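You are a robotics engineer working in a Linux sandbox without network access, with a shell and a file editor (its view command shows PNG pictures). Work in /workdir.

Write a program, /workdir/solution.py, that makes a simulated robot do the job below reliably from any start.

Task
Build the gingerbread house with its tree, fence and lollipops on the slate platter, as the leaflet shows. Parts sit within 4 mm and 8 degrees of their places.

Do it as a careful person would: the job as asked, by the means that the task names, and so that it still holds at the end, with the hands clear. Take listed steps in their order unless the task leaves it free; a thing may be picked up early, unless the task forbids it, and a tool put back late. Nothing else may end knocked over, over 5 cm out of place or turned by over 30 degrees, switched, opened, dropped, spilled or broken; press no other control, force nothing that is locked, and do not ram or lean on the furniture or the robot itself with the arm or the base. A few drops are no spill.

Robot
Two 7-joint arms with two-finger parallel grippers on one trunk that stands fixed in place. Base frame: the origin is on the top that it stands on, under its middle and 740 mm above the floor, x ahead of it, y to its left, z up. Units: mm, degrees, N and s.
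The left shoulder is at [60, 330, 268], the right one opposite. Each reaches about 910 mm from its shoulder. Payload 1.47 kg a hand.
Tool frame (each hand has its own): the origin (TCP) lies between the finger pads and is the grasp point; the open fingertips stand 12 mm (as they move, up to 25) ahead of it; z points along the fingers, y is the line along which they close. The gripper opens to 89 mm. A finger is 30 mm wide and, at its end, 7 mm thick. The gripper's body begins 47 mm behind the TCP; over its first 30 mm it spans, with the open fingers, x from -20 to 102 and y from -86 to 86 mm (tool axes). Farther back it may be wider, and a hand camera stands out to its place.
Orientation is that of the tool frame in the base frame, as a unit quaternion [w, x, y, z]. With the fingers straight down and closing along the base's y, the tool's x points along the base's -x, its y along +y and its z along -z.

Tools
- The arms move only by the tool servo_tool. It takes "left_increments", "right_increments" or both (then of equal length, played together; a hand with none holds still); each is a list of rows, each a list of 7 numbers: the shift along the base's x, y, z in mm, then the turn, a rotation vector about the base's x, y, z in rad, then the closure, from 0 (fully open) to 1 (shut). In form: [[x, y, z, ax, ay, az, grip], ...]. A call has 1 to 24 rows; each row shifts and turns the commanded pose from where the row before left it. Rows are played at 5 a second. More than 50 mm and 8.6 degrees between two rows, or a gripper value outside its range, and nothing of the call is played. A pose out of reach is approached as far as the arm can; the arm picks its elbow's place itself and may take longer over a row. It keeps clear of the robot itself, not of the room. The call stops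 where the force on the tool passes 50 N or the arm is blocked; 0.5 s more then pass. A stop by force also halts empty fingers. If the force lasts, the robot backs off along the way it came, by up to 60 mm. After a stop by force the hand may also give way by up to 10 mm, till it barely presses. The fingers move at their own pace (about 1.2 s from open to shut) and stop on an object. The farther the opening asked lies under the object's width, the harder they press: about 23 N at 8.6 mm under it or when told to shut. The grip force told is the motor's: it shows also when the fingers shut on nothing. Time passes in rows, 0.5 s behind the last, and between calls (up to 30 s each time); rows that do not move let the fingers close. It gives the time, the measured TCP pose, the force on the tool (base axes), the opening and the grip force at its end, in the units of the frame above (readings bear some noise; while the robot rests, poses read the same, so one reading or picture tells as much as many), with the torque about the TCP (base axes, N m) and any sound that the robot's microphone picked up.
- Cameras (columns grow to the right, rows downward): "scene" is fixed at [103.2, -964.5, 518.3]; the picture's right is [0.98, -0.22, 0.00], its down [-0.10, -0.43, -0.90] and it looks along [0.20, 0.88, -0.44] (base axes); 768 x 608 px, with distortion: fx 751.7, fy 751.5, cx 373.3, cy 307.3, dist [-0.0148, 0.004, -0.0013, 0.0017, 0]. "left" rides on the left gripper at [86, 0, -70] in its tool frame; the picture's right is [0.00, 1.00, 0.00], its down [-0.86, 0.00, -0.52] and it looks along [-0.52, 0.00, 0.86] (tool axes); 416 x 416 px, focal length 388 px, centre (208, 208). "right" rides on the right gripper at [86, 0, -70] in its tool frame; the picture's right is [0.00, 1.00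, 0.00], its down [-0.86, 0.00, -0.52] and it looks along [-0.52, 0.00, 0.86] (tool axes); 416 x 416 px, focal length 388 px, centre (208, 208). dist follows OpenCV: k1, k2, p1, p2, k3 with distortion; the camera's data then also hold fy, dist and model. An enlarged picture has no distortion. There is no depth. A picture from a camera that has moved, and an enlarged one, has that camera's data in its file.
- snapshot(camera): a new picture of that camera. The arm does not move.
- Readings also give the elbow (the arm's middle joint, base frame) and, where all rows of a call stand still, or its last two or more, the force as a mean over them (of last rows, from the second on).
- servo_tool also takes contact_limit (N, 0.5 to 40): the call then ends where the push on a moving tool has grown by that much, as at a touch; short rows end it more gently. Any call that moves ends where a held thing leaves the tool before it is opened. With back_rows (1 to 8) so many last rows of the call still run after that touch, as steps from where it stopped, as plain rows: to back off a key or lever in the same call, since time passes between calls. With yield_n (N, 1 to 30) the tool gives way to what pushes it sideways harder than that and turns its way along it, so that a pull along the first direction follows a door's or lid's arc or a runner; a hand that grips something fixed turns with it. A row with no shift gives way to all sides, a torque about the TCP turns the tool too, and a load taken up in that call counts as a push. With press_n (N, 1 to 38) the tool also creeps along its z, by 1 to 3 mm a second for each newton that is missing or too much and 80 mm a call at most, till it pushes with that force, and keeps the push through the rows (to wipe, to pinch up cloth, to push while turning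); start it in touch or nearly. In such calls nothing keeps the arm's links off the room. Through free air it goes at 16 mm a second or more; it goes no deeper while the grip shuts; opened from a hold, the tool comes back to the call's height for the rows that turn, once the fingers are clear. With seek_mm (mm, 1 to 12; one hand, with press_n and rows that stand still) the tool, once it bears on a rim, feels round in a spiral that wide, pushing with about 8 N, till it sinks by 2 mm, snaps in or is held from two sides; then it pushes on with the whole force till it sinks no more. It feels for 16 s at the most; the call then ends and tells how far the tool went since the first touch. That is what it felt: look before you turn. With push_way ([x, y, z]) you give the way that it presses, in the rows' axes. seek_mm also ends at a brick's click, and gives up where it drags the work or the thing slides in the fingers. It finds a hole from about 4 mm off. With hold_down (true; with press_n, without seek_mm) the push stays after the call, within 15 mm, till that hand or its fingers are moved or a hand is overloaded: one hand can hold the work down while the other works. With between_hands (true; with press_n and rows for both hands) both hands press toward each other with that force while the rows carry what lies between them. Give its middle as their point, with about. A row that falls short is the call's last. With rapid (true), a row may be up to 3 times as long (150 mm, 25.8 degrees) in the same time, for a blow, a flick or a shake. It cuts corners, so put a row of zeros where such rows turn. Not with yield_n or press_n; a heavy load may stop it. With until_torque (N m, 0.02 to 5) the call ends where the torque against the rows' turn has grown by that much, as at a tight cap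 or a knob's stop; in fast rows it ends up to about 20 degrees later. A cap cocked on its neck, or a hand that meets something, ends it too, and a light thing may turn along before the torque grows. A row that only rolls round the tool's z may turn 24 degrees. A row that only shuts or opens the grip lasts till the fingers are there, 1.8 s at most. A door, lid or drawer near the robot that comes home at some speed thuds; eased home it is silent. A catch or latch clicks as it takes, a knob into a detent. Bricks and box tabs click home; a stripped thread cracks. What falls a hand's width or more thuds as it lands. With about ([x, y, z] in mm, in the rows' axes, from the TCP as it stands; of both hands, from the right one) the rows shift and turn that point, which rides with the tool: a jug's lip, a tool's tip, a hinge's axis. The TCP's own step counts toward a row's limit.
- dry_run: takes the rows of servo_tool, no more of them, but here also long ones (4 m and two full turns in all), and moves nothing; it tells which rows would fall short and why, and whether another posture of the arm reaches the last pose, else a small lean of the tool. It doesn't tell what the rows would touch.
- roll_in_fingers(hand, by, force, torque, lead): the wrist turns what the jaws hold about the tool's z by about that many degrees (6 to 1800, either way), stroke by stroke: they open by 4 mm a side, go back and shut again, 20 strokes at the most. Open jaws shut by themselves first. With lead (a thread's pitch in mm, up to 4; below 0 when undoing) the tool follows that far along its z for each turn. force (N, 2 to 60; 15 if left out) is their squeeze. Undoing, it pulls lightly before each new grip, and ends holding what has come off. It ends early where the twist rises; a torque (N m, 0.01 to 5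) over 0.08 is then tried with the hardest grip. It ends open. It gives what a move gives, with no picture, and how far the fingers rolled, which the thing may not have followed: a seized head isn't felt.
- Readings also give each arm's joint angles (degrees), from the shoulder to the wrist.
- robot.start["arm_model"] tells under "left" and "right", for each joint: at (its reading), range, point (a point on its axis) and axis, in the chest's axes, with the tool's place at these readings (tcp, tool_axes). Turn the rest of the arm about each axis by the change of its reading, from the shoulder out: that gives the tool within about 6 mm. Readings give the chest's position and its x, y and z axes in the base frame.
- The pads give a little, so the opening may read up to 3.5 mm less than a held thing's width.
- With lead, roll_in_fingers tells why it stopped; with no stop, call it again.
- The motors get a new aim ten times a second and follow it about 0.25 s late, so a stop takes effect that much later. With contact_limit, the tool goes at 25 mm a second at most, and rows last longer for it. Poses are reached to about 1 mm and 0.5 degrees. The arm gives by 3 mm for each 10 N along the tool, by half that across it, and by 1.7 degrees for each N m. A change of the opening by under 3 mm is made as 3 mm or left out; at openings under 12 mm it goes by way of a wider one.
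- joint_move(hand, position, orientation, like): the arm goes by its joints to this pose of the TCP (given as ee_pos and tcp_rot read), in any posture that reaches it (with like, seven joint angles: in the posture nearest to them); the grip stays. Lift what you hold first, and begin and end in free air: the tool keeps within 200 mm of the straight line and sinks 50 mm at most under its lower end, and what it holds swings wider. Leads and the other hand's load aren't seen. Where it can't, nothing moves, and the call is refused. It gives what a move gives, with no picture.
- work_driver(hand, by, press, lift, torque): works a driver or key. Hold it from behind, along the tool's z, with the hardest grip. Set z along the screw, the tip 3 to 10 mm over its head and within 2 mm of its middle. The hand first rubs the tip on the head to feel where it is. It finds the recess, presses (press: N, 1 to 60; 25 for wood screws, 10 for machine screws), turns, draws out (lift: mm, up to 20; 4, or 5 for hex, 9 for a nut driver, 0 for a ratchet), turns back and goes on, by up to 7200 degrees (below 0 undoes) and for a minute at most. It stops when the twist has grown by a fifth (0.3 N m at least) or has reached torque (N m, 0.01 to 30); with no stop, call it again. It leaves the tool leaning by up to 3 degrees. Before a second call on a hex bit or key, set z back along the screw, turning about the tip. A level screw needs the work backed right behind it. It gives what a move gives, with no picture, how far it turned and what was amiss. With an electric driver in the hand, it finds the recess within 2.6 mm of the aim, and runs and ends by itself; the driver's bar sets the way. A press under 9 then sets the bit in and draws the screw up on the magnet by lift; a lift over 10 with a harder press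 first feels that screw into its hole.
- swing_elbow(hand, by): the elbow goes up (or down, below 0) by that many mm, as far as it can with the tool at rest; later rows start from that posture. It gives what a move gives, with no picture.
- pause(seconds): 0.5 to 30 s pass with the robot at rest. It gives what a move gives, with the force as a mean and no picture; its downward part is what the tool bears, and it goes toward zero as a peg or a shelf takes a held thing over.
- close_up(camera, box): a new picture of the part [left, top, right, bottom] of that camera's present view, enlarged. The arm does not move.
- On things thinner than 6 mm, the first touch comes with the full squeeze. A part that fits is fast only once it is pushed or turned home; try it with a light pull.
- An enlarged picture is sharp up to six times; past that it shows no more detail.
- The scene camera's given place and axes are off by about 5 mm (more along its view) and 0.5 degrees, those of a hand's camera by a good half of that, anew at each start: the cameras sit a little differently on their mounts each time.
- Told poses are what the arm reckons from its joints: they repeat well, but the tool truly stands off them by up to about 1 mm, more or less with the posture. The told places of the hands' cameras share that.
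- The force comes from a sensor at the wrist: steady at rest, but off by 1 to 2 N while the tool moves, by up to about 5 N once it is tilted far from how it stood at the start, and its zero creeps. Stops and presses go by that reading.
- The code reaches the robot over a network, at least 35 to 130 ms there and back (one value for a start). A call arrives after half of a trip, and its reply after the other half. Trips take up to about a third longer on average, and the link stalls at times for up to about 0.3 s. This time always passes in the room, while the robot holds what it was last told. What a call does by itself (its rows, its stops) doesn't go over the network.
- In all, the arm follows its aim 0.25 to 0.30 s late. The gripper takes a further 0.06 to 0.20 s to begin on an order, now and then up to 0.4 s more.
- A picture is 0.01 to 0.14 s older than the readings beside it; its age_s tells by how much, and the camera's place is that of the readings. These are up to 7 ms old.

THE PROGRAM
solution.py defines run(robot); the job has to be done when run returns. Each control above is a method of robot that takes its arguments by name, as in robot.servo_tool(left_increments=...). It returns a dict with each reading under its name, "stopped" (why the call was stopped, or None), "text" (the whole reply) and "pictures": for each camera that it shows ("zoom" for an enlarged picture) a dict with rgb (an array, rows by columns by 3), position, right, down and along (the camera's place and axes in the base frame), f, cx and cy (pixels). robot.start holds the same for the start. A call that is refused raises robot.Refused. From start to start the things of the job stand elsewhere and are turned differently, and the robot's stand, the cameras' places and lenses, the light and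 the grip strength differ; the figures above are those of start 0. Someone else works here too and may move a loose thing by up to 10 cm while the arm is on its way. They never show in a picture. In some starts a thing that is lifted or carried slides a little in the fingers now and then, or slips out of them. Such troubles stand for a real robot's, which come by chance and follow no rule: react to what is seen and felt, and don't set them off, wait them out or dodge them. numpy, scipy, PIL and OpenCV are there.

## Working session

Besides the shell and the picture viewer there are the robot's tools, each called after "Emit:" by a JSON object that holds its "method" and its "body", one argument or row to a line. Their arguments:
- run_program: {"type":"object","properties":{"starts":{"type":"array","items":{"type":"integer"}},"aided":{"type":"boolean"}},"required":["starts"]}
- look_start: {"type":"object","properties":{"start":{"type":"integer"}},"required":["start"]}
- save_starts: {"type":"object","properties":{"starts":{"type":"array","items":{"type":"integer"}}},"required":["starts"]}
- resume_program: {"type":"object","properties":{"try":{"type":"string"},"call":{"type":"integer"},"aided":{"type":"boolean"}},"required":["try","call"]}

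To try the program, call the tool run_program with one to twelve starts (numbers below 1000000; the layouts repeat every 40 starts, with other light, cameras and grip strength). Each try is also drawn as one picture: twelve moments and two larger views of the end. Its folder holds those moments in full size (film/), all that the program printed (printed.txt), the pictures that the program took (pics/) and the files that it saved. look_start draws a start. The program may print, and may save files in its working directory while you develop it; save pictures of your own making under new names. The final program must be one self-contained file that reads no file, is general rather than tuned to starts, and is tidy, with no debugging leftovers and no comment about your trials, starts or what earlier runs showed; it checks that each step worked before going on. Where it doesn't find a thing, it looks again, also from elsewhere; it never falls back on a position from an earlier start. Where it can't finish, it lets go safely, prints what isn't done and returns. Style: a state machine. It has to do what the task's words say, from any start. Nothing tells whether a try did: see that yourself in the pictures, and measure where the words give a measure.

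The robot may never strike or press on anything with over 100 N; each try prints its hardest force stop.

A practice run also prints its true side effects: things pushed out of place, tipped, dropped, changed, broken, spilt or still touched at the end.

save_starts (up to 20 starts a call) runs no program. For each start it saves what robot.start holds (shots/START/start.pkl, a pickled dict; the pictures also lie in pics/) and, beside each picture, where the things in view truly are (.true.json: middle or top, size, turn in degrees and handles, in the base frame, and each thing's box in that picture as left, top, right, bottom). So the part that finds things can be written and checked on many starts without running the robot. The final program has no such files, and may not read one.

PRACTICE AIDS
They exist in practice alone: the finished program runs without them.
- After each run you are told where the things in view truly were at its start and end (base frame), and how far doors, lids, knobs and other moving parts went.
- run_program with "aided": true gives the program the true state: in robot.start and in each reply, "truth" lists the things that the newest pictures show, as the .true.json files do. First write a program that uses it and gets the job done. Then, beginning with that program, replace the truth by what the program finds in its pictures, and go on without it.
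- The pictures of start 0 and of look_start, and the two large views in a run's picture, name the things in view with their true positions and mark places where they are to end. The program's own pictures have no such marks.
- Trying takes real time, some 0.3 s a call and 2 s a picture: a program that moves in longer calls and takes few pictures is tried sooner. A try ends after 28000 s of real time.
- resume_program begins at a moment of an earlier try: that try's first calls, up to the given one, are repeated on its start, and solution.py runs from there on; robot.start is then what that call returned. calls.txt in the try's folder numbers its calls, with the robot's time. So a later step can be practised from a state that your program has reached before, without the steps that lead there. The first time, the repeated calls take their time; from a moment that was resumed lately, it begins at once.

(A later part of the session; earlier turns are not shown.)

```bash
cd /workdir; ls; ls dev dev/src dev/x; wc -l dev/src/*.py dev/x/*.py; cat dev/build.py dev/mk.sh
```

```text
dev
pics
runs
shots
solution.py
start0
dev:
base.py
build.py
col.py
feas.py
feas2.py
g1.png
g11.png
g26.png
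g5.png
geo.py
grid.py
lay.py
lay.txt
leaf.png
lib.py
m1.png
m2.png
mk.sh
mont.py
ortho.py
rect.py
showlog.py
src
t1.py
t2.py
t3.py
t4.py
t5.py
t6.py
x

dev/src:
01_geom.py
02_parts.py
03_arm.py
04_scene.py
05_rig.py
06_view.py
07_fit.py
08_find.py
09_plan.py

dev/x:
aided.py
common.py
exp1.py
exp2.py
exp3.py
survey.py
truth.py
viz.py
   99 dev/src/01_geom.py
  236 dev/src/02_parts.py
  179 dev/src/03_arm.py
  141 dev/src/04_scene.py
   97 dev/src/05_rig.py
   90 dev/src/06_view.py
  169 dev/src/07_fit.py
  135 dev/src/08_find.py
   85 dev/src/09_plan.py
  140 dev/x/aided.py
   43 dev/x/common.py
   21 dev/x/exp1.py
   34 dev/x/exp2.py
   36 dev/x/exp3.py
   45 dev/x/survey.py
   36 dev/x/truth.py
   31 dev/x/viz.py
 1617 total
import sys,glob
# usage: build.py out [extra files...]   (concatenates dev/src/*.py and the extras)
out=sys.argv[1]
parts=[open(f).read() for f in sorted(glob.glob('/workdir/dev/src/*.py'))]+[open(f).read() for f in sys.argv[2:]]
open(out,'w').write('\n\n\n'.join(p.strip('\n') for p in parts)+'\n')
cd /workdir; python3 dev/build.py dev/lib.py dev/x/truth.py dev/x/viz.py
```

```bash
cd /workdir/dev/src; cat 01_geom.py 02_parts.py
```

```text
"""Builds the gingerbread house, tree, fence and lollipops on the slate platter.

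Every thing has a solid model. The models are fitted to the hand cameras' pictures to learn
where things are, and they keep the arms clear of those things. A state machine takes the
parts in the leaflet's order: find, pick, carry, line up, insert, check.
Lengths are in mm, angles in degrees, poses are 4 x 4 matrices in the base frame.
"""
import itertools

import cv2
import numpy as np
from scipy.spatial.transform import Rotation

# ----------------------------------------------------------------------------- geometry

X, Y, Z = np.eye(3)


def unit(v):
    v = np.asarray(v, float)
    return v / np.maximum(np.linalg.norm(v, axis=-1, keepdims=True), 1e-9)


def dot(a, b):
    return (a * b).sum(-1)


def frame(rotation=np.eye(3), origin=(0, 0, 0)):
    pose = np.eye(4)
    pose[:3, :3] = rotation
    pose[:3, 3] = origin
    return pose


def shift(x=0.0, y=0.0, z=0.0):
    return frame(origin=(x, y, z))


def turn(axis, degrees):
    return frame(Rotation.from_rotvec(np.radians(degrees) * unit(axis)).as_matrix())


def inverse(pose):
    return frame(pose[:3, :3].T, -pose[:3, :3].T @ pose[:3, 3])


def apply(pose, points):
    return np.asarray(points, float) @ pose[:3, :3].T + pose[:3, 3]


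def moved(pose, by):
    return frame(pose[:3, :3], pose[:3, 3] + by)


def rotation_vector(start, end):
    return Rotation.from_matrix(end[:3, :3] @ start[:3, :3].T).as_rotvec()


def gap(a, b):
    """Distance and angle between two poses."""
    return np.linalg.norm(a[:3, 3] - b[:3, 3]), np.degrees(np.linalg.norm(rotation_vector(a, b)))


def blend(start, end, share):
    rotation = Rotation.from_rotvec(share * rotation_vector(start, end)).as_matrix()
    return frame(rotation @ start[:3, :3], (1 - share) * start[:3, 3] + share * end[:3, 3])


def angle_between(a, b):
    return np.degrees(np.arccos(np.clip(dot(unit(a), unit(b)), -1, 1)))


def angle_about(axis, a, b):
    """The turn about an axis, in radians, that brings direction a nearest to b."""
    return np.arctan2(dot(axis, np.cross(a, b)), dot(a, b) - dot(axis, a) * dot(axis, b))


def spin(axis, radians):
    """Rotation matrices about one axis, one for each angle."""
    k = np.cross(np.eye(3), axis)
    a = np.asarray(radians)[..., None, None]
    return np.eye(3) + np.sin(a) * k + (1 - np.cos(a)) * (k @ k)


def heading(degrees):
    return np.array([np.cos(np.radians(degrees)), np.sin(np.radians(degrees)), 0.0])


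def bearing(v):
    return np.degrees(np.arctan2(v[1], v[0]))


def z_along(direction, origin):
    """A pose whose z is the direction and whose y is level."""
    z = unit(direction)
    y = unit(np.cross(Z, z)) if abs(z[2]) < 0.99999 else Y
    return frame(np.column_stack([np.cross(y, z), y, z]), origin)


# ----------------------------------------------------------------------------- solids
# A solid gives distance(points), negative inside, and its edges. An edge sample is a row of
# centre, tangent, mean normal, cosine of the normals' spread and the radius it is rounded by.


def edge(centre, tangent, normal, spread, radius):
    return [*centre, *unit(tangent), *unit(normal), np.cos(np.radians(spread)), radius]


def along_line(a, b, step):
    count = max(1, int(round(np.linalg.norm(b - a) / step)))
    return [a + (b - a) * (i + 0.5) / count for i in range(count)]


class Block:
    """A box with rounded edges; a ball or a rod where the rounding takes up its size."""

    def __init__(self, centre, size, radius=0.0, colour=None):
        self.centre, self.radius, self.colour = np.array(centre, float), radius, colour
        self.core = np.maximum(np.array(size) / 2 - radius, 0)
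        self.bounds = [self.centre - self.core - radius, self.centre + self.core + radius]

    def distance(self, points):
        d = np.abs(points - self.centre) - self.core
        return np.linalg.norm(np.maximum(d, 0), axis=-1) + np.minimum(d.max(-1), 0) - self.radius

    def edges(self):
        rows = []
        for i in np.flatnonzero(self.core > 0.5):
            t, u, v = np.roll(np.eye(3), -i, axis=0)
            for su, sv in itertools.product((-1, 1), repeat=2):
                middle = self.centre + self.core * (su * u + sv * v)
                for c in along_line(middle - self.core * t, middle + self.core * t, 2.5):
                    rows.append(edge(c, t, su * u + sv * v, 45, self.radius))
        if not self.core.any():
            for t in np.random.default_rng(0).normal(size=(30, 3)):
                rows.append(edge(self.centre, t, Z, 180, self.radius))
        return rows


class Turned:
    """A solid of revolution about z, given by (height, radius) pairs from below."""

    def __init__(self, profile, colour=None, place=np.eye(4)):
        self.heights, self.radii = np.array(profile, float).T
        self.colour, self.place = colour, place
        sides = (-self.radii.max(), self.radii.max())
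        self.bounds = apply(place, list(itertools.product(sides, sides, self.heights)))

    def distance(self, points):
        p = apply(inverse(self.place), points)
        across = np.hypot(p[..., 0], p[..., 1]) - np.interp(p[..., 2], self.heights, self.radii)
        up = np.maximum(self.heights[0] - p[..., 2], p[..., 2] - self.heights[-1])
        inside = np.minimum(np.maximum(across, up), 0)
        return np.hypot(np.maximum(across, 0), np.maximum(up, 0)) + inside

    def edges(self):
        rows = []
        turning = self.place[:3, :3]
        for c in along_line(self.heights[0] * Z, self.heights[-1] * Z, 2.0):
            radius = np.interp(c[2], self.heights, self.radii)
            rows.append(edge(apply(self.place, c), turning @ Z, Z, 180, radius))
        slopes = [-90, *np.degrees(np.arctan2(-np.diff(self.radii), np.diff(self.heights))), 90]
        for height, radius, below, above in zip(self.heights, self.radii, slopes, slopes[1:]):
            slope = np.radians(below + above) / 2
            for out in map(heading, range(0, 360, 40 if radius < 4 else 20)):
                rows.append(edge(apply(self.place, radius * out + height * Z), turning @ np.cross(Z, out),
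                                 turning @ (out * np.cos(slope) + Z * np.sin(slope)), (above - below) / 2, 0))
        return rows


class Biscuit:
    """A flat shape in the x-z plane, given by the half of its outline on the +x side."""

    HALF_THICKNESS, BEVEL, CELL, BORDER = 3.0, 0.7, 0.25, 12.0
    colour = "biscuit"

    def __init__(self, half):
        self.outline = np.array(half + [(-x, z) for x, z in half[::-1] if x > 0], float)
        self.bounds = [(x, y, z) for x, z in self.outline for y in (-self.HALF_THICKNESS, self.HALF_THICKNESS)]
        self.low = self.outline.min(0) - self.BORDER
        self.high = self.outline.max(0) + self.BORDER
        columns, rows = np.round((self.high - self.low) / self.CELL).astype(int) + 1
        inside = np.zeros((rows, columns), np.uint8)
        cv2.fillPoly(inside, [np.round((self.outline - self.low) / self.CELL).astype(np.int32)], 1)
        self.field = self.CELL * (cv2.distanceTransform(1 - inside, cv2.DIST_L2, 5)
                                  - cv2.distanceTransform(inside, cv2.DIST_L2, 5))

    def flat_distance(self, xz):
        near = np.clip(xz, self.low, self.high)
        cell = ((near - self.low) / self.CELL + 0.5).astype(int)
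        beyond = xz - near
        return self.field[cell[..., 1], cell[..., 0]] + np.hypot(beyond[..., 0], beyond[..., 1])

    def distance(self, points):
        flat = self.flat_distance(points[..., ::2])
        off = np.abs(points[..., 1]) - self.HALF_THICKNESS
        inside = np.minimum(np.maximum(flat, off), 0)
        return np.hypot(np.maximum(flat, 0), np.maximum(off, 0)) + inside

    def edges(self):
        corners = np.insert(self.outline, 1, 0, axis=1)
        ways = unit(np.roll(corners, -1, axis=0) - corners)
        outs = np.cross(Y, ways)
        depth = self.HALF_THICKNESS - self.BEVEL
        rows = []
        for i, (a, t, out) in enumerate(zip(corners, ways, outs)):
            for c in along_line(a, corners[(i + 1) % len(corners)], 2.5):
                for side in (-Y, Y):
                    rows.append(edge(c - self.BEVEL * out + depth * side, t, out + side, 45, self.BEVEL))
            if dot(ways[i - 1], out) > 0.1:
                middle, spread = unit(out + outs[i - 1]), angle_between(out, outs[i - 1]) / 2
                c = a - middle * self.BEVEL / np.cos(np.radians(min(spread, 60)))
                rows += [edge(c + y * Y, Y, middle, spread, self.BEVEL) for y in (-1.5, 0, 1.5)]
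        return rows


class Model:
    """The solids of one thing in its own frame."""

    def __init__(self, *solids):
        self.solids = solids
        bounds = np.vstack([solid.bounds for solid in solids])
        self.low, self.high = bounds.min(0), bounds.max(0)
        self.edges = {}
        for solid in solids:
            if solid.colour:
                self.edges[solid.colour] = np.array([*self.edges.get(solid.colour, []), *solid.edges()])

    def distance(self, points):
        return np.min([solid.distance(points) for solid in self.solids], axis=0)

    def spheres(self):
        """Spheres (x, y, z, radius) that trace the thing while it is carried."""
        rows = np.vstack(list(self.edges.values()))
        rows = rows[::max(1, len(rows) // 60)]
        return np.column_stack([rows[:, :3], rows[:, 10]])


# ----------------------------------------------------------------------------- the things

SLATE_TOP = 12.0
RACK_FLOOR = 8.0
RACK_PITCH = 38.0
ROOF_PITCH = 35.0
BALL_RADIUS = 9.5
STEM_LENGTH = 42.5
HOUSE = np.array([18.0, 45.0, SLATE_TOP])
TREE = np.array([35.0, -78.4, SLATE_TOP])
FENCE = np.array([-52.1, -75.2, SLATE_TOP])
MOUNDS = [np.array([-64.0, y, SLATE_TOP]) for y in (85.0, 5.0)]
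MOUND_HEIGHT = 12.0


def icing():
    """The piped beads: a channel and two end stops for each biscuit that stands on the slate."""
    def bead(at, dx, dy, size_x, size_y):
        return Block(at + (dx, dy, 3.2), (size_x, size_y, 6.9), 3.0, "icing")

    beads = []
    for s in (-1, 1):
        for wall in (HOUSE + 36 * Y, HOUSE - 36 * Y):
            beads += [bead(wall, 0, 6.7 * s, 54.5, 6.9), bead(wall, 54.0 * s, 0, 6.9, 14.3)]
        beads += [bead(FENCE, 6.7 * s, 0, 6.9, 60.4), bead(FENCE, 0, 39.0 * s, 14.3, 6.9)]
        beads += [bead(TREE, 6.7 * s, y, 6.9, 16.1) for y in (-16, 16)]
        beads.append(bead(TREE, 0, 32.0 * s, 14.3, 6.9))
    return beads


def rack(channels, *others):
    rails = [Block((RACK_PITCH * (1.5 - i) + 7 * s, 0, 12.5), (6, 114, 9)) for i in range(channels) for s in (-1, 1)]
    return Model(Block((0, 0, RACK_FLOOR / 2), (145, 124, RACK_FLOOR), 0.5, "wood"), *rails, *others)


GABLE = [(30.6, 0), (32.4, 4), (32.4, 29), (39.6, 29), (39.6, 4), (41.4, 0), (50, 0), (50, 37),
         (51.3, 42), (59.2, 53.3), (54.2, 56.9), (49.9, 52.3), (0, 87)]
BRANCHES = [(28, 0), (28, 8), (18, 24), (22.5, 24), (13, 43), (16.7, 43)]
STRIPES = [-50, *np.linspace(-44.55, 44.55, 12), 50]
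GUMDROP = Turned([(3, 8), (13, 7.8), (18, 4.5)], "gumdrop", turn(X, -90))

MODELS = {
    "platter": Model(Block((0, 0, SLATE_TOP / 2), (170.6, 250.6, SLATE_TOP), 1.5, "slate"), *icing(),
                     *[Turned([(0, 11.2), (7, 10.5), (MOUND_HEIGHT, 7.5)], "icing", shift(*m)) for m in MOUNDS]),
    "wall rack": rack(4),
    "garden rack": rack(3, Block((-57, 0, 15.5), (20, 72, 15))),
    "stick rest": Model(Block((0, 0, 3), (80, 26, 6)), *[Block((x, 0, 6), (10, 26, 12)) for x in (-30, 30)]),
    "wall": Model(Biscuit([(50, 0), (50, 56), (41.4, 56), (39.6, 52), (39.6, 27), (32.4, 27), (32.4, 52),
                           (30.6, 56)])),
    "door gable": Model(Biscuit([(6, 36.5), (11, 28.4), (11, 0)] + GABLE)),
    "back gable": Model(Biscuit(GABLE)),
    "forked tree": Model(Biscuit(BRANCHES + [(9.4, 58), (5.5, 58), (3.7, 54), (3.7, 29)])),
    "pointed tree": Model(Biscuit([(3.7, 31), (3.7, 4), (5.5, 0)] + BRANCHES + [(1.6, 74)])),
    "fence": Model(Biscuit([(35, 0), (35, 28), (28, 35), (21, 28), (14, 35), (7, 28), (0, 35)])),
    "roof": Model(Biscuit([(54, -29.5), (54, 29.5)]), GUMDROP),
    "candy stick": Model(*[Turned([(a, 6), (b, 6)], colour)
                           for a, b, colour in zip(STRIPES, STRIPES[1:], itertools.cycle(("white", "candy")))]),
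    "lollipop": Model(Block((0, 0, 0), [2 * BALL_RADIUS] * 3, BALL_RADIUS, "candy"),
                      Turned([(-STEM_LENGTH, 1.0), (2 - STEM_LENGTH, 2.25), (-BALL_RADIUS, 2.25)], "white")),
    "leaflet": Model(Block((0, 0, 163), (2, 420, 326), 0.0, "paper")),
    "trunk": Model(Turned([(0, 48), (85, 48)]), Block((-28, 0, 97), (196, 52, 28)),
                   Turned([(0, 20), (900, 20)], None, shift(-10, 0, 105) @ turn(Y, -17))),
    "arm foot": Model(Turned([(0, 64), (12, 64)])),
    "finger": Model(Block((0, 3.6, -23), (31, 8, 47)), Block((0, 9, -36), (20, 10, 48))),
}


def roof_place(side):
    """The roof panel on the left (1) or right (-1) slope, its eave near the gables' hooks."""
    return shift(*(HOUSE + 87 * Z)) @ turn(X, -side * ROOF_PITCH) @ shift(0, side * 31.0, 3) @ turn(X, 90)


ACROSS = turn(Z, 90)

# How the kit is packed: the biscuits of each rack, channel by channel.
PACKING = {"wall rack": ["back gable", "door gable", "wall", "wall"],
           "garden rack": ["pointed tree", "forked tree", "fence"]}
CHANNELS = [shift(RACK_PITCH * (1.5 - i), 0, RACK_FLOOR) @ ACROSS for i in range(4)]

# The leaflet's steps: name of the place, kind of part, its pose on the platter, the places that
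# must be filled before, and the height from which it is let down.
STEPS = [
    ("right wall", "wall", shift(*(HOUSE - 36 * Y)), [], 13),
    ("left wall", "wall", shift(*(HOUSE + 36 * Y)), [], 13),
    ("back gable", "back gable", shift(*(HOUSE + 36 * X)) @ ACROSS, ["right wall", "left wall"], 63),
    ("door gable", "door gable", shift(*(HOUSE - 36 * X)) @ ACROSS, ["right wall", "left wall"], 63),
    ("left roof", "roof", roof_place(1), ["back gable", "door gable"], 14),
    ("right roof", "roof", roof_place(-1), ["back gable", "door gable"], 14),
    ("candy stick", "candy stick", shift(*(HOUSE + 94.5 * Z)) @ turn(Y, 90), ["left roof", "right roof"], 14),
    ("forked tree", "forked tree", shift(*TREE) @ ACROSS, [], 13),
    ("pointed tree", "pointed tree", shift(*TREE), ["forked tree"], 65),
    ("left lollipop", "lollipop", shift(*(MOUNDS[0] + STEM_LENGTH * Z)), [], 21),
    ("right lollipop", "lollipop", shift(*(MOUNDS[1] + STEM_LENGTH * Z)), [], 21),
    ("fence", "fence", shift(*FENCE) @ ACROSS, [], 13),
]
```

```bash
cd /workdir/dev/src; cat 03_arm.py 04_scene.py 05_rig.py
```

```text
# ----------------------------------------------------------------------------- the arms

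FULL_OPENING = 89.0
POINTING_DOWN = turn(Y, 180)
CAMERA_MOUNT = shift(86, 0, -70) @ turn(Y, -31.2) @ turn(Z, 90)


def tip_reach(opening):
    """How far the fingertips stand ahead of the TCP."""
    return np.sqrt(55.0 ** 2 - (opening / 2 - 8.5) ** 2) - 30.05


def hand_spheres(opening):
    """Spheres (x, y, z, radius) in the tool frame that fill the hand; the fingers come first."""
    half, tip = opening / 2, tip_reach(opening)
    rows = []
    for s in (-1, 1):
        rows += [(x, s * (half + 3.5), tip - z, 3.5) for x in (-11.5, -4, 4, 11.5) for z in (3.5, 10.5)]
        rows += [(x, s * (half + 6.5), tip - z, 6.5) for x in (-8.5, 0, 8.5) for z in (18, 28, 38)]
    for s in (-1, 1):
        rows += [(x, s * (half + y), tip - z, 8) for x in (-7, 7) for y, z in ((10, 45), (24, 60))]
        rows += [(0, s * (0.8 * half + 43), -45 - 0.4 * half, 12)]
        rows += [(0, s * 27, -67, 26), (0, s * 22, -100, 31), (0, s * 12, -132, 38)]
    rows += [(0, 0, -67, 26), (0, 0, -170, 43), (0, 0, -210, 43), (0, 0, -250, 45)]
    rows += [(-46, 0, -103, 25), (62, 0, -107, 10), (93, 0, -82, 23)]
    return np.array(rows, float)


FINGER_SPHERES = 34


def place_spheres(pose, spheres):
    return np.column_stack([apply(pose, spheres[:, :3]), spheres[:, 3]])


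def sphere_gap(a, b):
    """The least gap between two sets of spheres, for each leading index of a."""
    d = np.linalg.norm(a[..., :, None, :3] - b[..., None, :, :3], axis=-1)
    return (d - a[..., :, None, 3] - b[..., None, :, 3]).min((-1, -2))


class Arm:
    """Kinematics and state of one arm."""

    def __init__(self, start, side):
        model = start["arm_model"][side]
        chest = frame(np.array(start["chest axes"]).T, start["chest position"])
        self.side = side
        self.zero = np.array(model["at"], float)
        self.limits = np.array(model["range"], float)
        self.limits[1, 0] = -75            # the upper arm is not to lean far back
        self.points = apply(chest, model["point"])
        self.axes = unit(np.array(model["axis"]) @ chest[:3, :3].T)
        self.rest = chest @ frame(Rotation.from_matrix(np.array(model["tool_axes"]).T).as_matrix(), model["tcp"])
        self.shoulder = self.points[0]
        shoulder, _, top, elbow, wrist = self.points[:5]
        back = self.axes[4] * np.sign(dot(self.axes[4], elbow - wrist))
        self.body = [(1, shoulder + s * 40 * self.axes[1], 54) for s in (-1, 1)]
        self.body += [(2, shoulder + (top - shoulder) * k, 56) for k in (0.25, 0.5, 0.75)]
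        self.body += [(2, elbow + s * 35 * self.axes[3], 54) for s in (-1, 1)]
        self.body += [(3, wrist + back * d, r) for d, r in ((310, 52), (240, 50), (170, 46), (100, 46))]
        self.body += [(4, wrist + s * 25 * self.axes[5], 46) for s in (-1, 1)]
        self.column = np.array([(*shoulder[:2], z, 54) for z in range(0, 270, 30)], float)
        self.correction = np.eye(4)        # the true camera in the frame of the told one
        self.calibrated = False
        self.closure = 0.0
        self.held = None                   # the thing in the fingers
        self.grip = None                   # and its pose in the tool frame
        self.read(start)

    def read(self, reply):
        w, x, y, z = reply[self.side + "_tcp_rot"]
        self.tool = frame(Rotation.from_quat([x, y, z, w]).as_matrix(), reply[self.side + "_ee_pos"])
        self.joints = np.array(reply[self.side + "_joint angles"], float)
        self.opening = float(np.clip(reply[self.side + "_width"], 0, FULL_OPENING))
        self.squeeze = reply[self.side + "_finger_force"]
        self.force = np.array(reply[self.side + "_contact_force"], float)

    def links(self, postures):
        """How each of the seven links is displaced from the model's posture."""
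        pose, out = np.tile(np.eye(4), (len(postures), 1, 1)), []
        for i in range(7):
            step = np.tile(np.eye(4), (len(postures), 1, 1))
            step[:, :3, :3] = spin(self.axes[i], np.radians(postures[:, i] - self.zero[i]))
            step[:, :3, 3] = self.points[i] - step[:, :3, :3] @ self.points[i]
            pose = pose @ step
            out.append(pose)
        return out

    def tool_at(self, posture):
        return self.links(posture[None])[6][0] @ self.rest

    def spheres(self, postures, hand):
        """The links' spheres and the given spheres of the tool frame, at each posture."""
        links = self.links(postures)
        body = np.stack([links[i] @ np.append(p, 1) for i, p, _ in self.body], axis=1)
        body[..., 3] = [r for _, _, r in self.body]
        tools = links[6] @ self.rest
        centres = hand[:, :3] @ tools[:, :3, :3].transpose(0, 2, 1) + tools[:, None, :3, 3]
        radii = np.broadcast_to(hand[:, 3:], (len(postures), len(hand), 1))
        return body, np.concatenate([centres, radii], axis=-1)

    def load(self):
        """The spheres of the hand and of what it holds, in the tool frame."""
        spheres = hand_spheres(self.opening)
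        if self.held is None:
            return spheres
        return np.vstack([spheres, place_spheres(self.grip, self.held.model.spheres())])

    def volume(self, load, posture=None):
        """The spheres of the whole arm, with the given ones of the tool frame."""
        body, hand = self.spheres((self.joints if posture is None else posture)[None], load)
        return np.vstack([self.column, body[0], hand[0]])

    def postures(self, tool):
        """All postures that reach a tool pose, for last-joint angles a degree apart."""
        a, s, w0, e0 = self.axes, self.shoulder, self.points[4], self.points[3]
        last = np.arange(self.limits[6, 0] + 5, self.limits[6, 1] - 4)
        whole = tool @ inverse(self.rest)
        wrist_turn = whole[:3, :3] @ spin(a[6], -np.radians(last - self.zero[6]))
        reach = wrist_turn @ (w0 - self.points[6]) + apply(whole, self.points[6]) - s
        upper, fore = s - e0, w0 - e0
        cosine = (dot(upper, upper) + dot(fore, fore) - dot(reach, reach)) \
            / (2 * np.linalg.norm(upper) * np.linalg.norm(fore))
        inner = angle_about(a[3], upper, fore)
        bend = np.sign(inner) * np.arccos(np.clip(cosine, -1, 1)) - inner
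        elbow_turn = spin(a[3], bend)
        u0, f0 = unit(elbow_turn @ fore - upper), elbow_turn @ a[4]
        u, sixth = unit(reach), wrist_turn @ a[5]
        cone = dot(u0, f0)[:, None]
        across = sixth - dot(sixth, u)[:, None] * u
        share = -cone * dot(sixth, u)[:, None] / np.maximum(np.linalg.norm(across, axis=1, keepdims=True), 1e-9)
        remainder = 1 - cone ** 2 - share ** 2
        possible = (np.abs(cosine) < 0.96) & (remainder[:, 0] > 0)

        def basis(first, second):
            third = unit(np.cross(first, second))
            return np.stack([first, np.cross(third, first), third], axis=-1)

        found = []
        for side, flip in itertools.product((-1, 1), repeat=2):
            f = cone * u + share * unit(across) + side * np.sqrt(np.abs(remainder)) * np.cross(u, unit(across))
            arm_turn = basis(u, f) @ basis(u0, f0).transpose(0, 2, 1)
            third = arm_turn @ a[2]
            second = flip * unit(np.cross(a[0], third))
            first = angle_about(a[0], a[1], second)
            change = [first, angle_about(second, spin(a[0], first) @ a[2], third),
                      angle_about(third, second, arm_turn @ a[1]), bend,
                      angle_about(f, arm_turn @ elbow_turn @ a[5], sixth),
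                      angle_about(sixth, f, wrist_turn @ a[6]) - angle_about(a[5], a[4], a[6])]
            q = np.column_stack([np.degrees(change).T + self.zero[:6], last])
            middle = self.limits.mean(1)
            found.append(((q - middle + 180) % 360 - 180 + middle)[possible])
        q = np.vstack(found)
        return q[((q > self.limits[:, 0] + 4) & (q < self.limits[:, 1] - 4)).all(1)]

    def follow(self, posture, tool):
        """The posture that the arm comes to from this one at a nearby tool pose, or None."""
        for _ in range(12):
            links = np.array(self.links(posture[None]))[:, 0]
            now = links[6] @ self.rest
            error = np.concatenate([(tool - now)[:3, 3] / 300, rotation_vector(now, tool)])
            if np.abs(error).max() < 1e-3:
                return posture if (np.abs(posture - self.limits.mean(1)) < np.ptp(self.limits, axis=1) / 2 - 3).all() else None
            axes = dot(links[:, :3, :3], self.axes[:, None])
            points = dot(links[:, :3, :3], self.points[:, None]) + links[:, :3, 3]
            effect = np.hstack([np.cross(axes, now[:3, 3] - points) / 300, axes])
            step = effect @ np.linalg.solve(effect.T @ effect + 2e-3 * np.eye(6), error)
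            posture = posture + np.degrees(step) * min(1, 0.3 / np.abs(step).max())
        return None

    def awkwardness(self, q):
        """Small for an arm with its elbow up and its joints well within their ranges."""
        spare = np.minimum(q - self.limits[:, 0], self.limits[:, 1] - q)
        spare[:, 3] = np.minimum(2 * spare[:, 3], q[:, 3] - 35)
        return ((np.maximum(25 - spare, 0) / 15) ** 2).sum(1) + (q[:, 2] / 70) ** 2 + (q[:, 4] / 110) ** 2 \
            + (q[:, 1] * np.sin(np.radians(q[:, 2])) / 35) ** 2


# ----------------------------------------------------------------------------- the room


class Thing:
    """Something on the table, with the pose it was last seen at."""

    def __init__(self, kind, pose):
        self.kind, self.model, self.pose = kind, MODELS[kind], pose
        self.place = None   # the name of its place on the platter, once it is there

    @property
    def middle(self):
        return apply(self.pose, (self.model.low + self.model.high) / 2)

    def distance(self, points):
        """Signed distance of points from the thing; from far away, that from its bounds."""
        p = apply(inverse(self.pose), points)
        d = np.linalg.norm(np.maximum(np.maximum(self.model.low - p, p - self.model.high), 0), axis=-1)
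        near = d < 90
        if near.any():
            d[near] = self.model.distance(p[near])
        return d


def fingers(tool, opening):
    return [Thing("finger", tool @ turn(Z, a) @ shift(0, opening / 2, tip_reach(opening))) for a in (0, 180)]


ROOM = {"x": (-150, 700), "y": (-800, 510), "z": (0, 900)}
TRAVEL_MARGIN = 20.0


def room_gap(spheres, things):
    """For each sphere, the gap to the table, the room's bounds and the things."""
    low, high = np.array(list(ROOM.values()), float).T
    centres = spheres[..., :3]
    d = np.minimum(centres - low, high - centres).min(-1)
    for thing in things:
        d = np.minimum(d, thing.distance(centres))
    return d - spheres[..., 3]


def hand_slack(tool, opening, things):
    """How much room the hand has beyond what it needs: little at the fingers, more behind."""
    d = room_gap(place_spheres(tool, hand_spheres(opening)), things)
    return d[:FINGER_SPHERES].min() - 0.3, d[FINGER_SPHERES:].min() - 4


def arm_gap(arm, postures, load, things, others):
    """At each posture, the gap of the links to the room and of the arm to the robot."""
    body, hand = arm.spheres(postures, load)
    links = room_gap(body[:, 2:], things).min(1) - 10
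    own = np.minimum(sphere_gap(np.concatenate([hand, body[:, 9:]], axis=1), arm.column),
                     sphere_gap(np.concatenate([hand, body[:, 10:]], axis=1), body[:, :4])) + 8
    other = sphere_gap(np.concatenate([hand, body], axis=1), others) - 28
    return np.minimum(links, np.minimum(own, other))


def plan_reach(arm, tools, opening, things, others):
    """The cost and first posture of a straight run through tool poses, or None."""
    stops = [tools[0]]
    for a, b in zip(tools, tools[1:]):
        count = int(np.ceil(max(gap(a, b)[0] / 25, gap(a, b)[1] / 10, 1)))
        stops += [blend(a, b, (i + 1) / count) for i in range(count)]
    fingers = body = 20.0
    for tool in stops[::-1]:
        slack = hand_slack(tool, opening, things)
        fingers, body = min(fingers, slack[0]), min(body, slack[1])
        if min(fingers, body) < 0:
            return None
    load = hand_spheres(opening)
    options = arm.postures(tools[-1])
    options = options[np.argsort(arm.awkwardness(options))]
    options = options[arm.awkwardness(options) < 9][::4][:40]
    if not len(options):
        return None
    costs = arm.awkwardness(options) + 1.5 * (1 - np.clip(arm_gap(arm, options, load, things, others), 0, 25) / 25)
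    costs[arm_gap(arm, options, load, things, others) < 0] = np.inf
    if not np.isfinite(costs.min()):
        return None
    chain = [options[np.argmin(costs)]]
    for tool in stops[-2::-1]:
        chain.append(arm.follow(chain[-1], tool))
        if chain[-1] is None:
            return None
    chain = np.array(chain)
    if arm_gap(arm, chain, load, things, others).min() < 0:
        return None
    return max(costs.min(), arm.awkwardness(chain).max()) + 1.5 * (1 - body / 20), chain[-1]


def plan_route(arm, goal, things, others):
    """Postures that lead clear of everything from where the arm is to the goal, or None."""
    start, load = arm.joints, arm.load()

    def gaps(postures):
        hand = arm.spheres(postures, load)[1]
        least = np.minimum(room_gap(hand, things).min(1), arm_gap(arm, postures, load, things, others) + 10)
        return least, hand[:, 0, :3]

    end_gaps, ends = gaps(np.array([start, goal]))

    def clear(a, b):
        """The margin may shrink toward the route's ends, to what there is."""
        least, tips = gaps(np.linspace(a, b, int(np.abs(b - a).max() / 2.5) + 2))
        allowed = end_gaps - 2 + 0.12 * np.linalg.norm(tips[:, None] - ends, axis=-1)
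        return (least >= np.minimum(allowed.min(1), TRAVEL_MARGIN)).all()

    def shortened(route):
        kept, i = [], 0
        while i < len(route) - 1:
            i = next(j for j in range(len(route) - 1, i, -1) if j == i + 1 or clear(route[i], route[j]))
            kept.append(route[i])
        return kept

    if end_gaps[1] < 0:
        return None
    if clear(start, goal):
        return [goal]
    tools = [arm.tool_at(q) for q in (start, goal)]
    for height in min(tool[2, 3] for tool in tools) + np.array([25, 50, 75, 100, 135, 180, 240]):
        vias = [arm.follow(q, moved(tool, max(height - tool[2, 3], 0) * Z)) for q, tool in zip((start, goal), tools)]
        if all(q is not None for q in vias) and clear(*vias) and clear(start, vias[0]) and clear(vias[1], goal):
            return shortened([start, *vias, goal])
    random = np.random.default_rng(1)
    trees = [[[start]], [[goal]]]
    for _ in range(150):
        aim = start + (goal - start) * random.uniform() + random.normal(size=7) * (30, 20, 10, 25, 20, 25, 25)
        aim = np.clip(aim - (0, 12, 0, 0, 0, -10, 0), arm.limits[:, 0] + 10, arm.limits[:, 1] - 10)
        grown = []
        for tree in trees:
            branch = min(tree, key=lambda b: np.linalg.norm((b[-1] - aim)[:6]))
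            for share in (1.0, 0.4):
                step = branch[-1] + share * (aim - branch[-1])
                if clear(branch[-1], step):
                    tree.append(branch + [step])
                    grown += [tree[-1]] * (share == 1.0)
                    break
        if len(grown) == 2:
            return shortened(grown[0] + grown[1][-2::-1])
    return None
# ----------------------------------------------------------------------------- motion


class Trouble(Exception):
    """A step did not work."""


PARKED = {"left": shift(360, 380, 400) @ turn(Z, 170) @ POINTING_DOWN,
          "right": shift(300, -520, 400) @ turn(Z, 170) @ POINTING_DOWN}
EMPTY_BELOW = 2.5
MAX_ROWS = 24


class Rig:
    """The robot's controls, with the state of both arms kept up to date."""

    def __init__(self, robot):
        self.robot = robot
        self.arms = {side: Arm(robot.start, side) for side in ("left", "right")}
        self.parking, self.parked_volume = {}, {}
        for side, arm in self.arms.items():
            options = arm.postures(PARKED[side])
            self.parking[side] = options[np.argmin(arm.awkwardness(options))]
            self.parked_volume[side] = arm.volume(hand_spheres(FULL_OPENING), self.parking[side])

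    def other(self, arm):
        return self.arms["left" if arm.side == "right" else "right"]

    def other_volume(self, arm, parked=False):
        other = self.other(arm)
        return self.parked_volume[other.side] if parked else other.volume(other.load())

    def call(self, control, **arguments):
        try:
            reply = getattr(self.robot, control)(**arguments)
        except self.robot.Refused as refusal:
            raise Trouble(f"{control} was refused: {refusal}")
        for arm in self.arms.values():
            arm.read(reply)
        return reply["stopped"]

    def rest(self, seconds=0.8):
        self.call("pause", seconds=seconds)

    def jaws(self, arm, opening):
        arm.closure = float(np.clip(1 - opening / FULL_OPENING, 0, 1))
        self.call("servo_tool", **{arm.side + "_increments": [[0, 0, 0, 0, 0, 0, arm.closure]]})

    def glide(self, arm, tools, pace=25.0, **options):
        """Straight moves through tool poses, at most pace mm a row. Tells why it stopped, or None."""
        rows = []
        for a, b in zip([arm.tool, *tools], tools):
            distance, angle = gap(a, b)
            count = int(np.ceil(max(distance / pace, angle / 7.5, 1)))
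            step = np.concatenate([b[:3, 3] - a[:3, 3], rotation_vector(a, b)]) / count
            rows += [step.tolist() + [arm.closure]] * count
        for first in range(0, len(rows), MAX_ROWS):
            stopped = self.call("servo_tool", **{arm.side + "_increments": rows[first:first + MAX_ROWS]}, **options)
            if stopped:
                return stopped
        return None

    def move(self, arm, tools, pace=25.0):
        """Like glide, through free air."""
        stopped = self.glide(arm, tools, pace)
        if arm.held is not None and arm.opening < EMPTY_BELOW:
            raise Trouble("the part has left the fingers")
        if stopped or gap(arm.tool, tools[-1])[0] > 6:
            raise Trouble(f"the {arm.side} arm fell short: {stopped}")

    def swing(self, arm, posture):
        """A move by the joints, in halves where the tool would stray far from a straight line."""
        tips = np.array([arm.tool_at(q)[:3, 3] for q in np.linspace(arm.joints, posture, 9)])
        astray = np.linalg.norm(tips - np.linspace(tips[0], tips[-1], 9), axis=1).max()
        if astray > 120 or tips[:, 2].min() < min(tips[0, 2], tips[-1, 2]) - 25:
            self.swing(arm, (arm.joints + posture) / 2)
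        tool = arm.tool_at(posture)
        x, y, z, w = Rotation.from_matrix(tool[:3, :3]).as_quat().tolist()
        stopped = self.call("joint_move", hand=arm.side, position=tool[:3, 3].tolist(),
                            orientation=[w, x, y, z], like=posture.tolist())
        if stopped:
            raise Trouble(f"the {arm.side} arm was stopped: {stopped}")

    def travel(self, arm, posture, things):
        """Brings an arm to a posture, clear of everything."""
        route = plan_route(arm, posture, things, self.other_volume(arm))
        if route is None:
            raise Trouble(f"no free way for the {arm.side} arm")
        for stop in route:
            if np.abs(stop - arm.joints).max() > 1:
                self.swing(arm, stop)

    def park(self, arm, things):
        if np.abs(arm.joints - self.parking[arm.side]).max() > 8:
            self.travel(arm, self.parking[arm.side], things)
```

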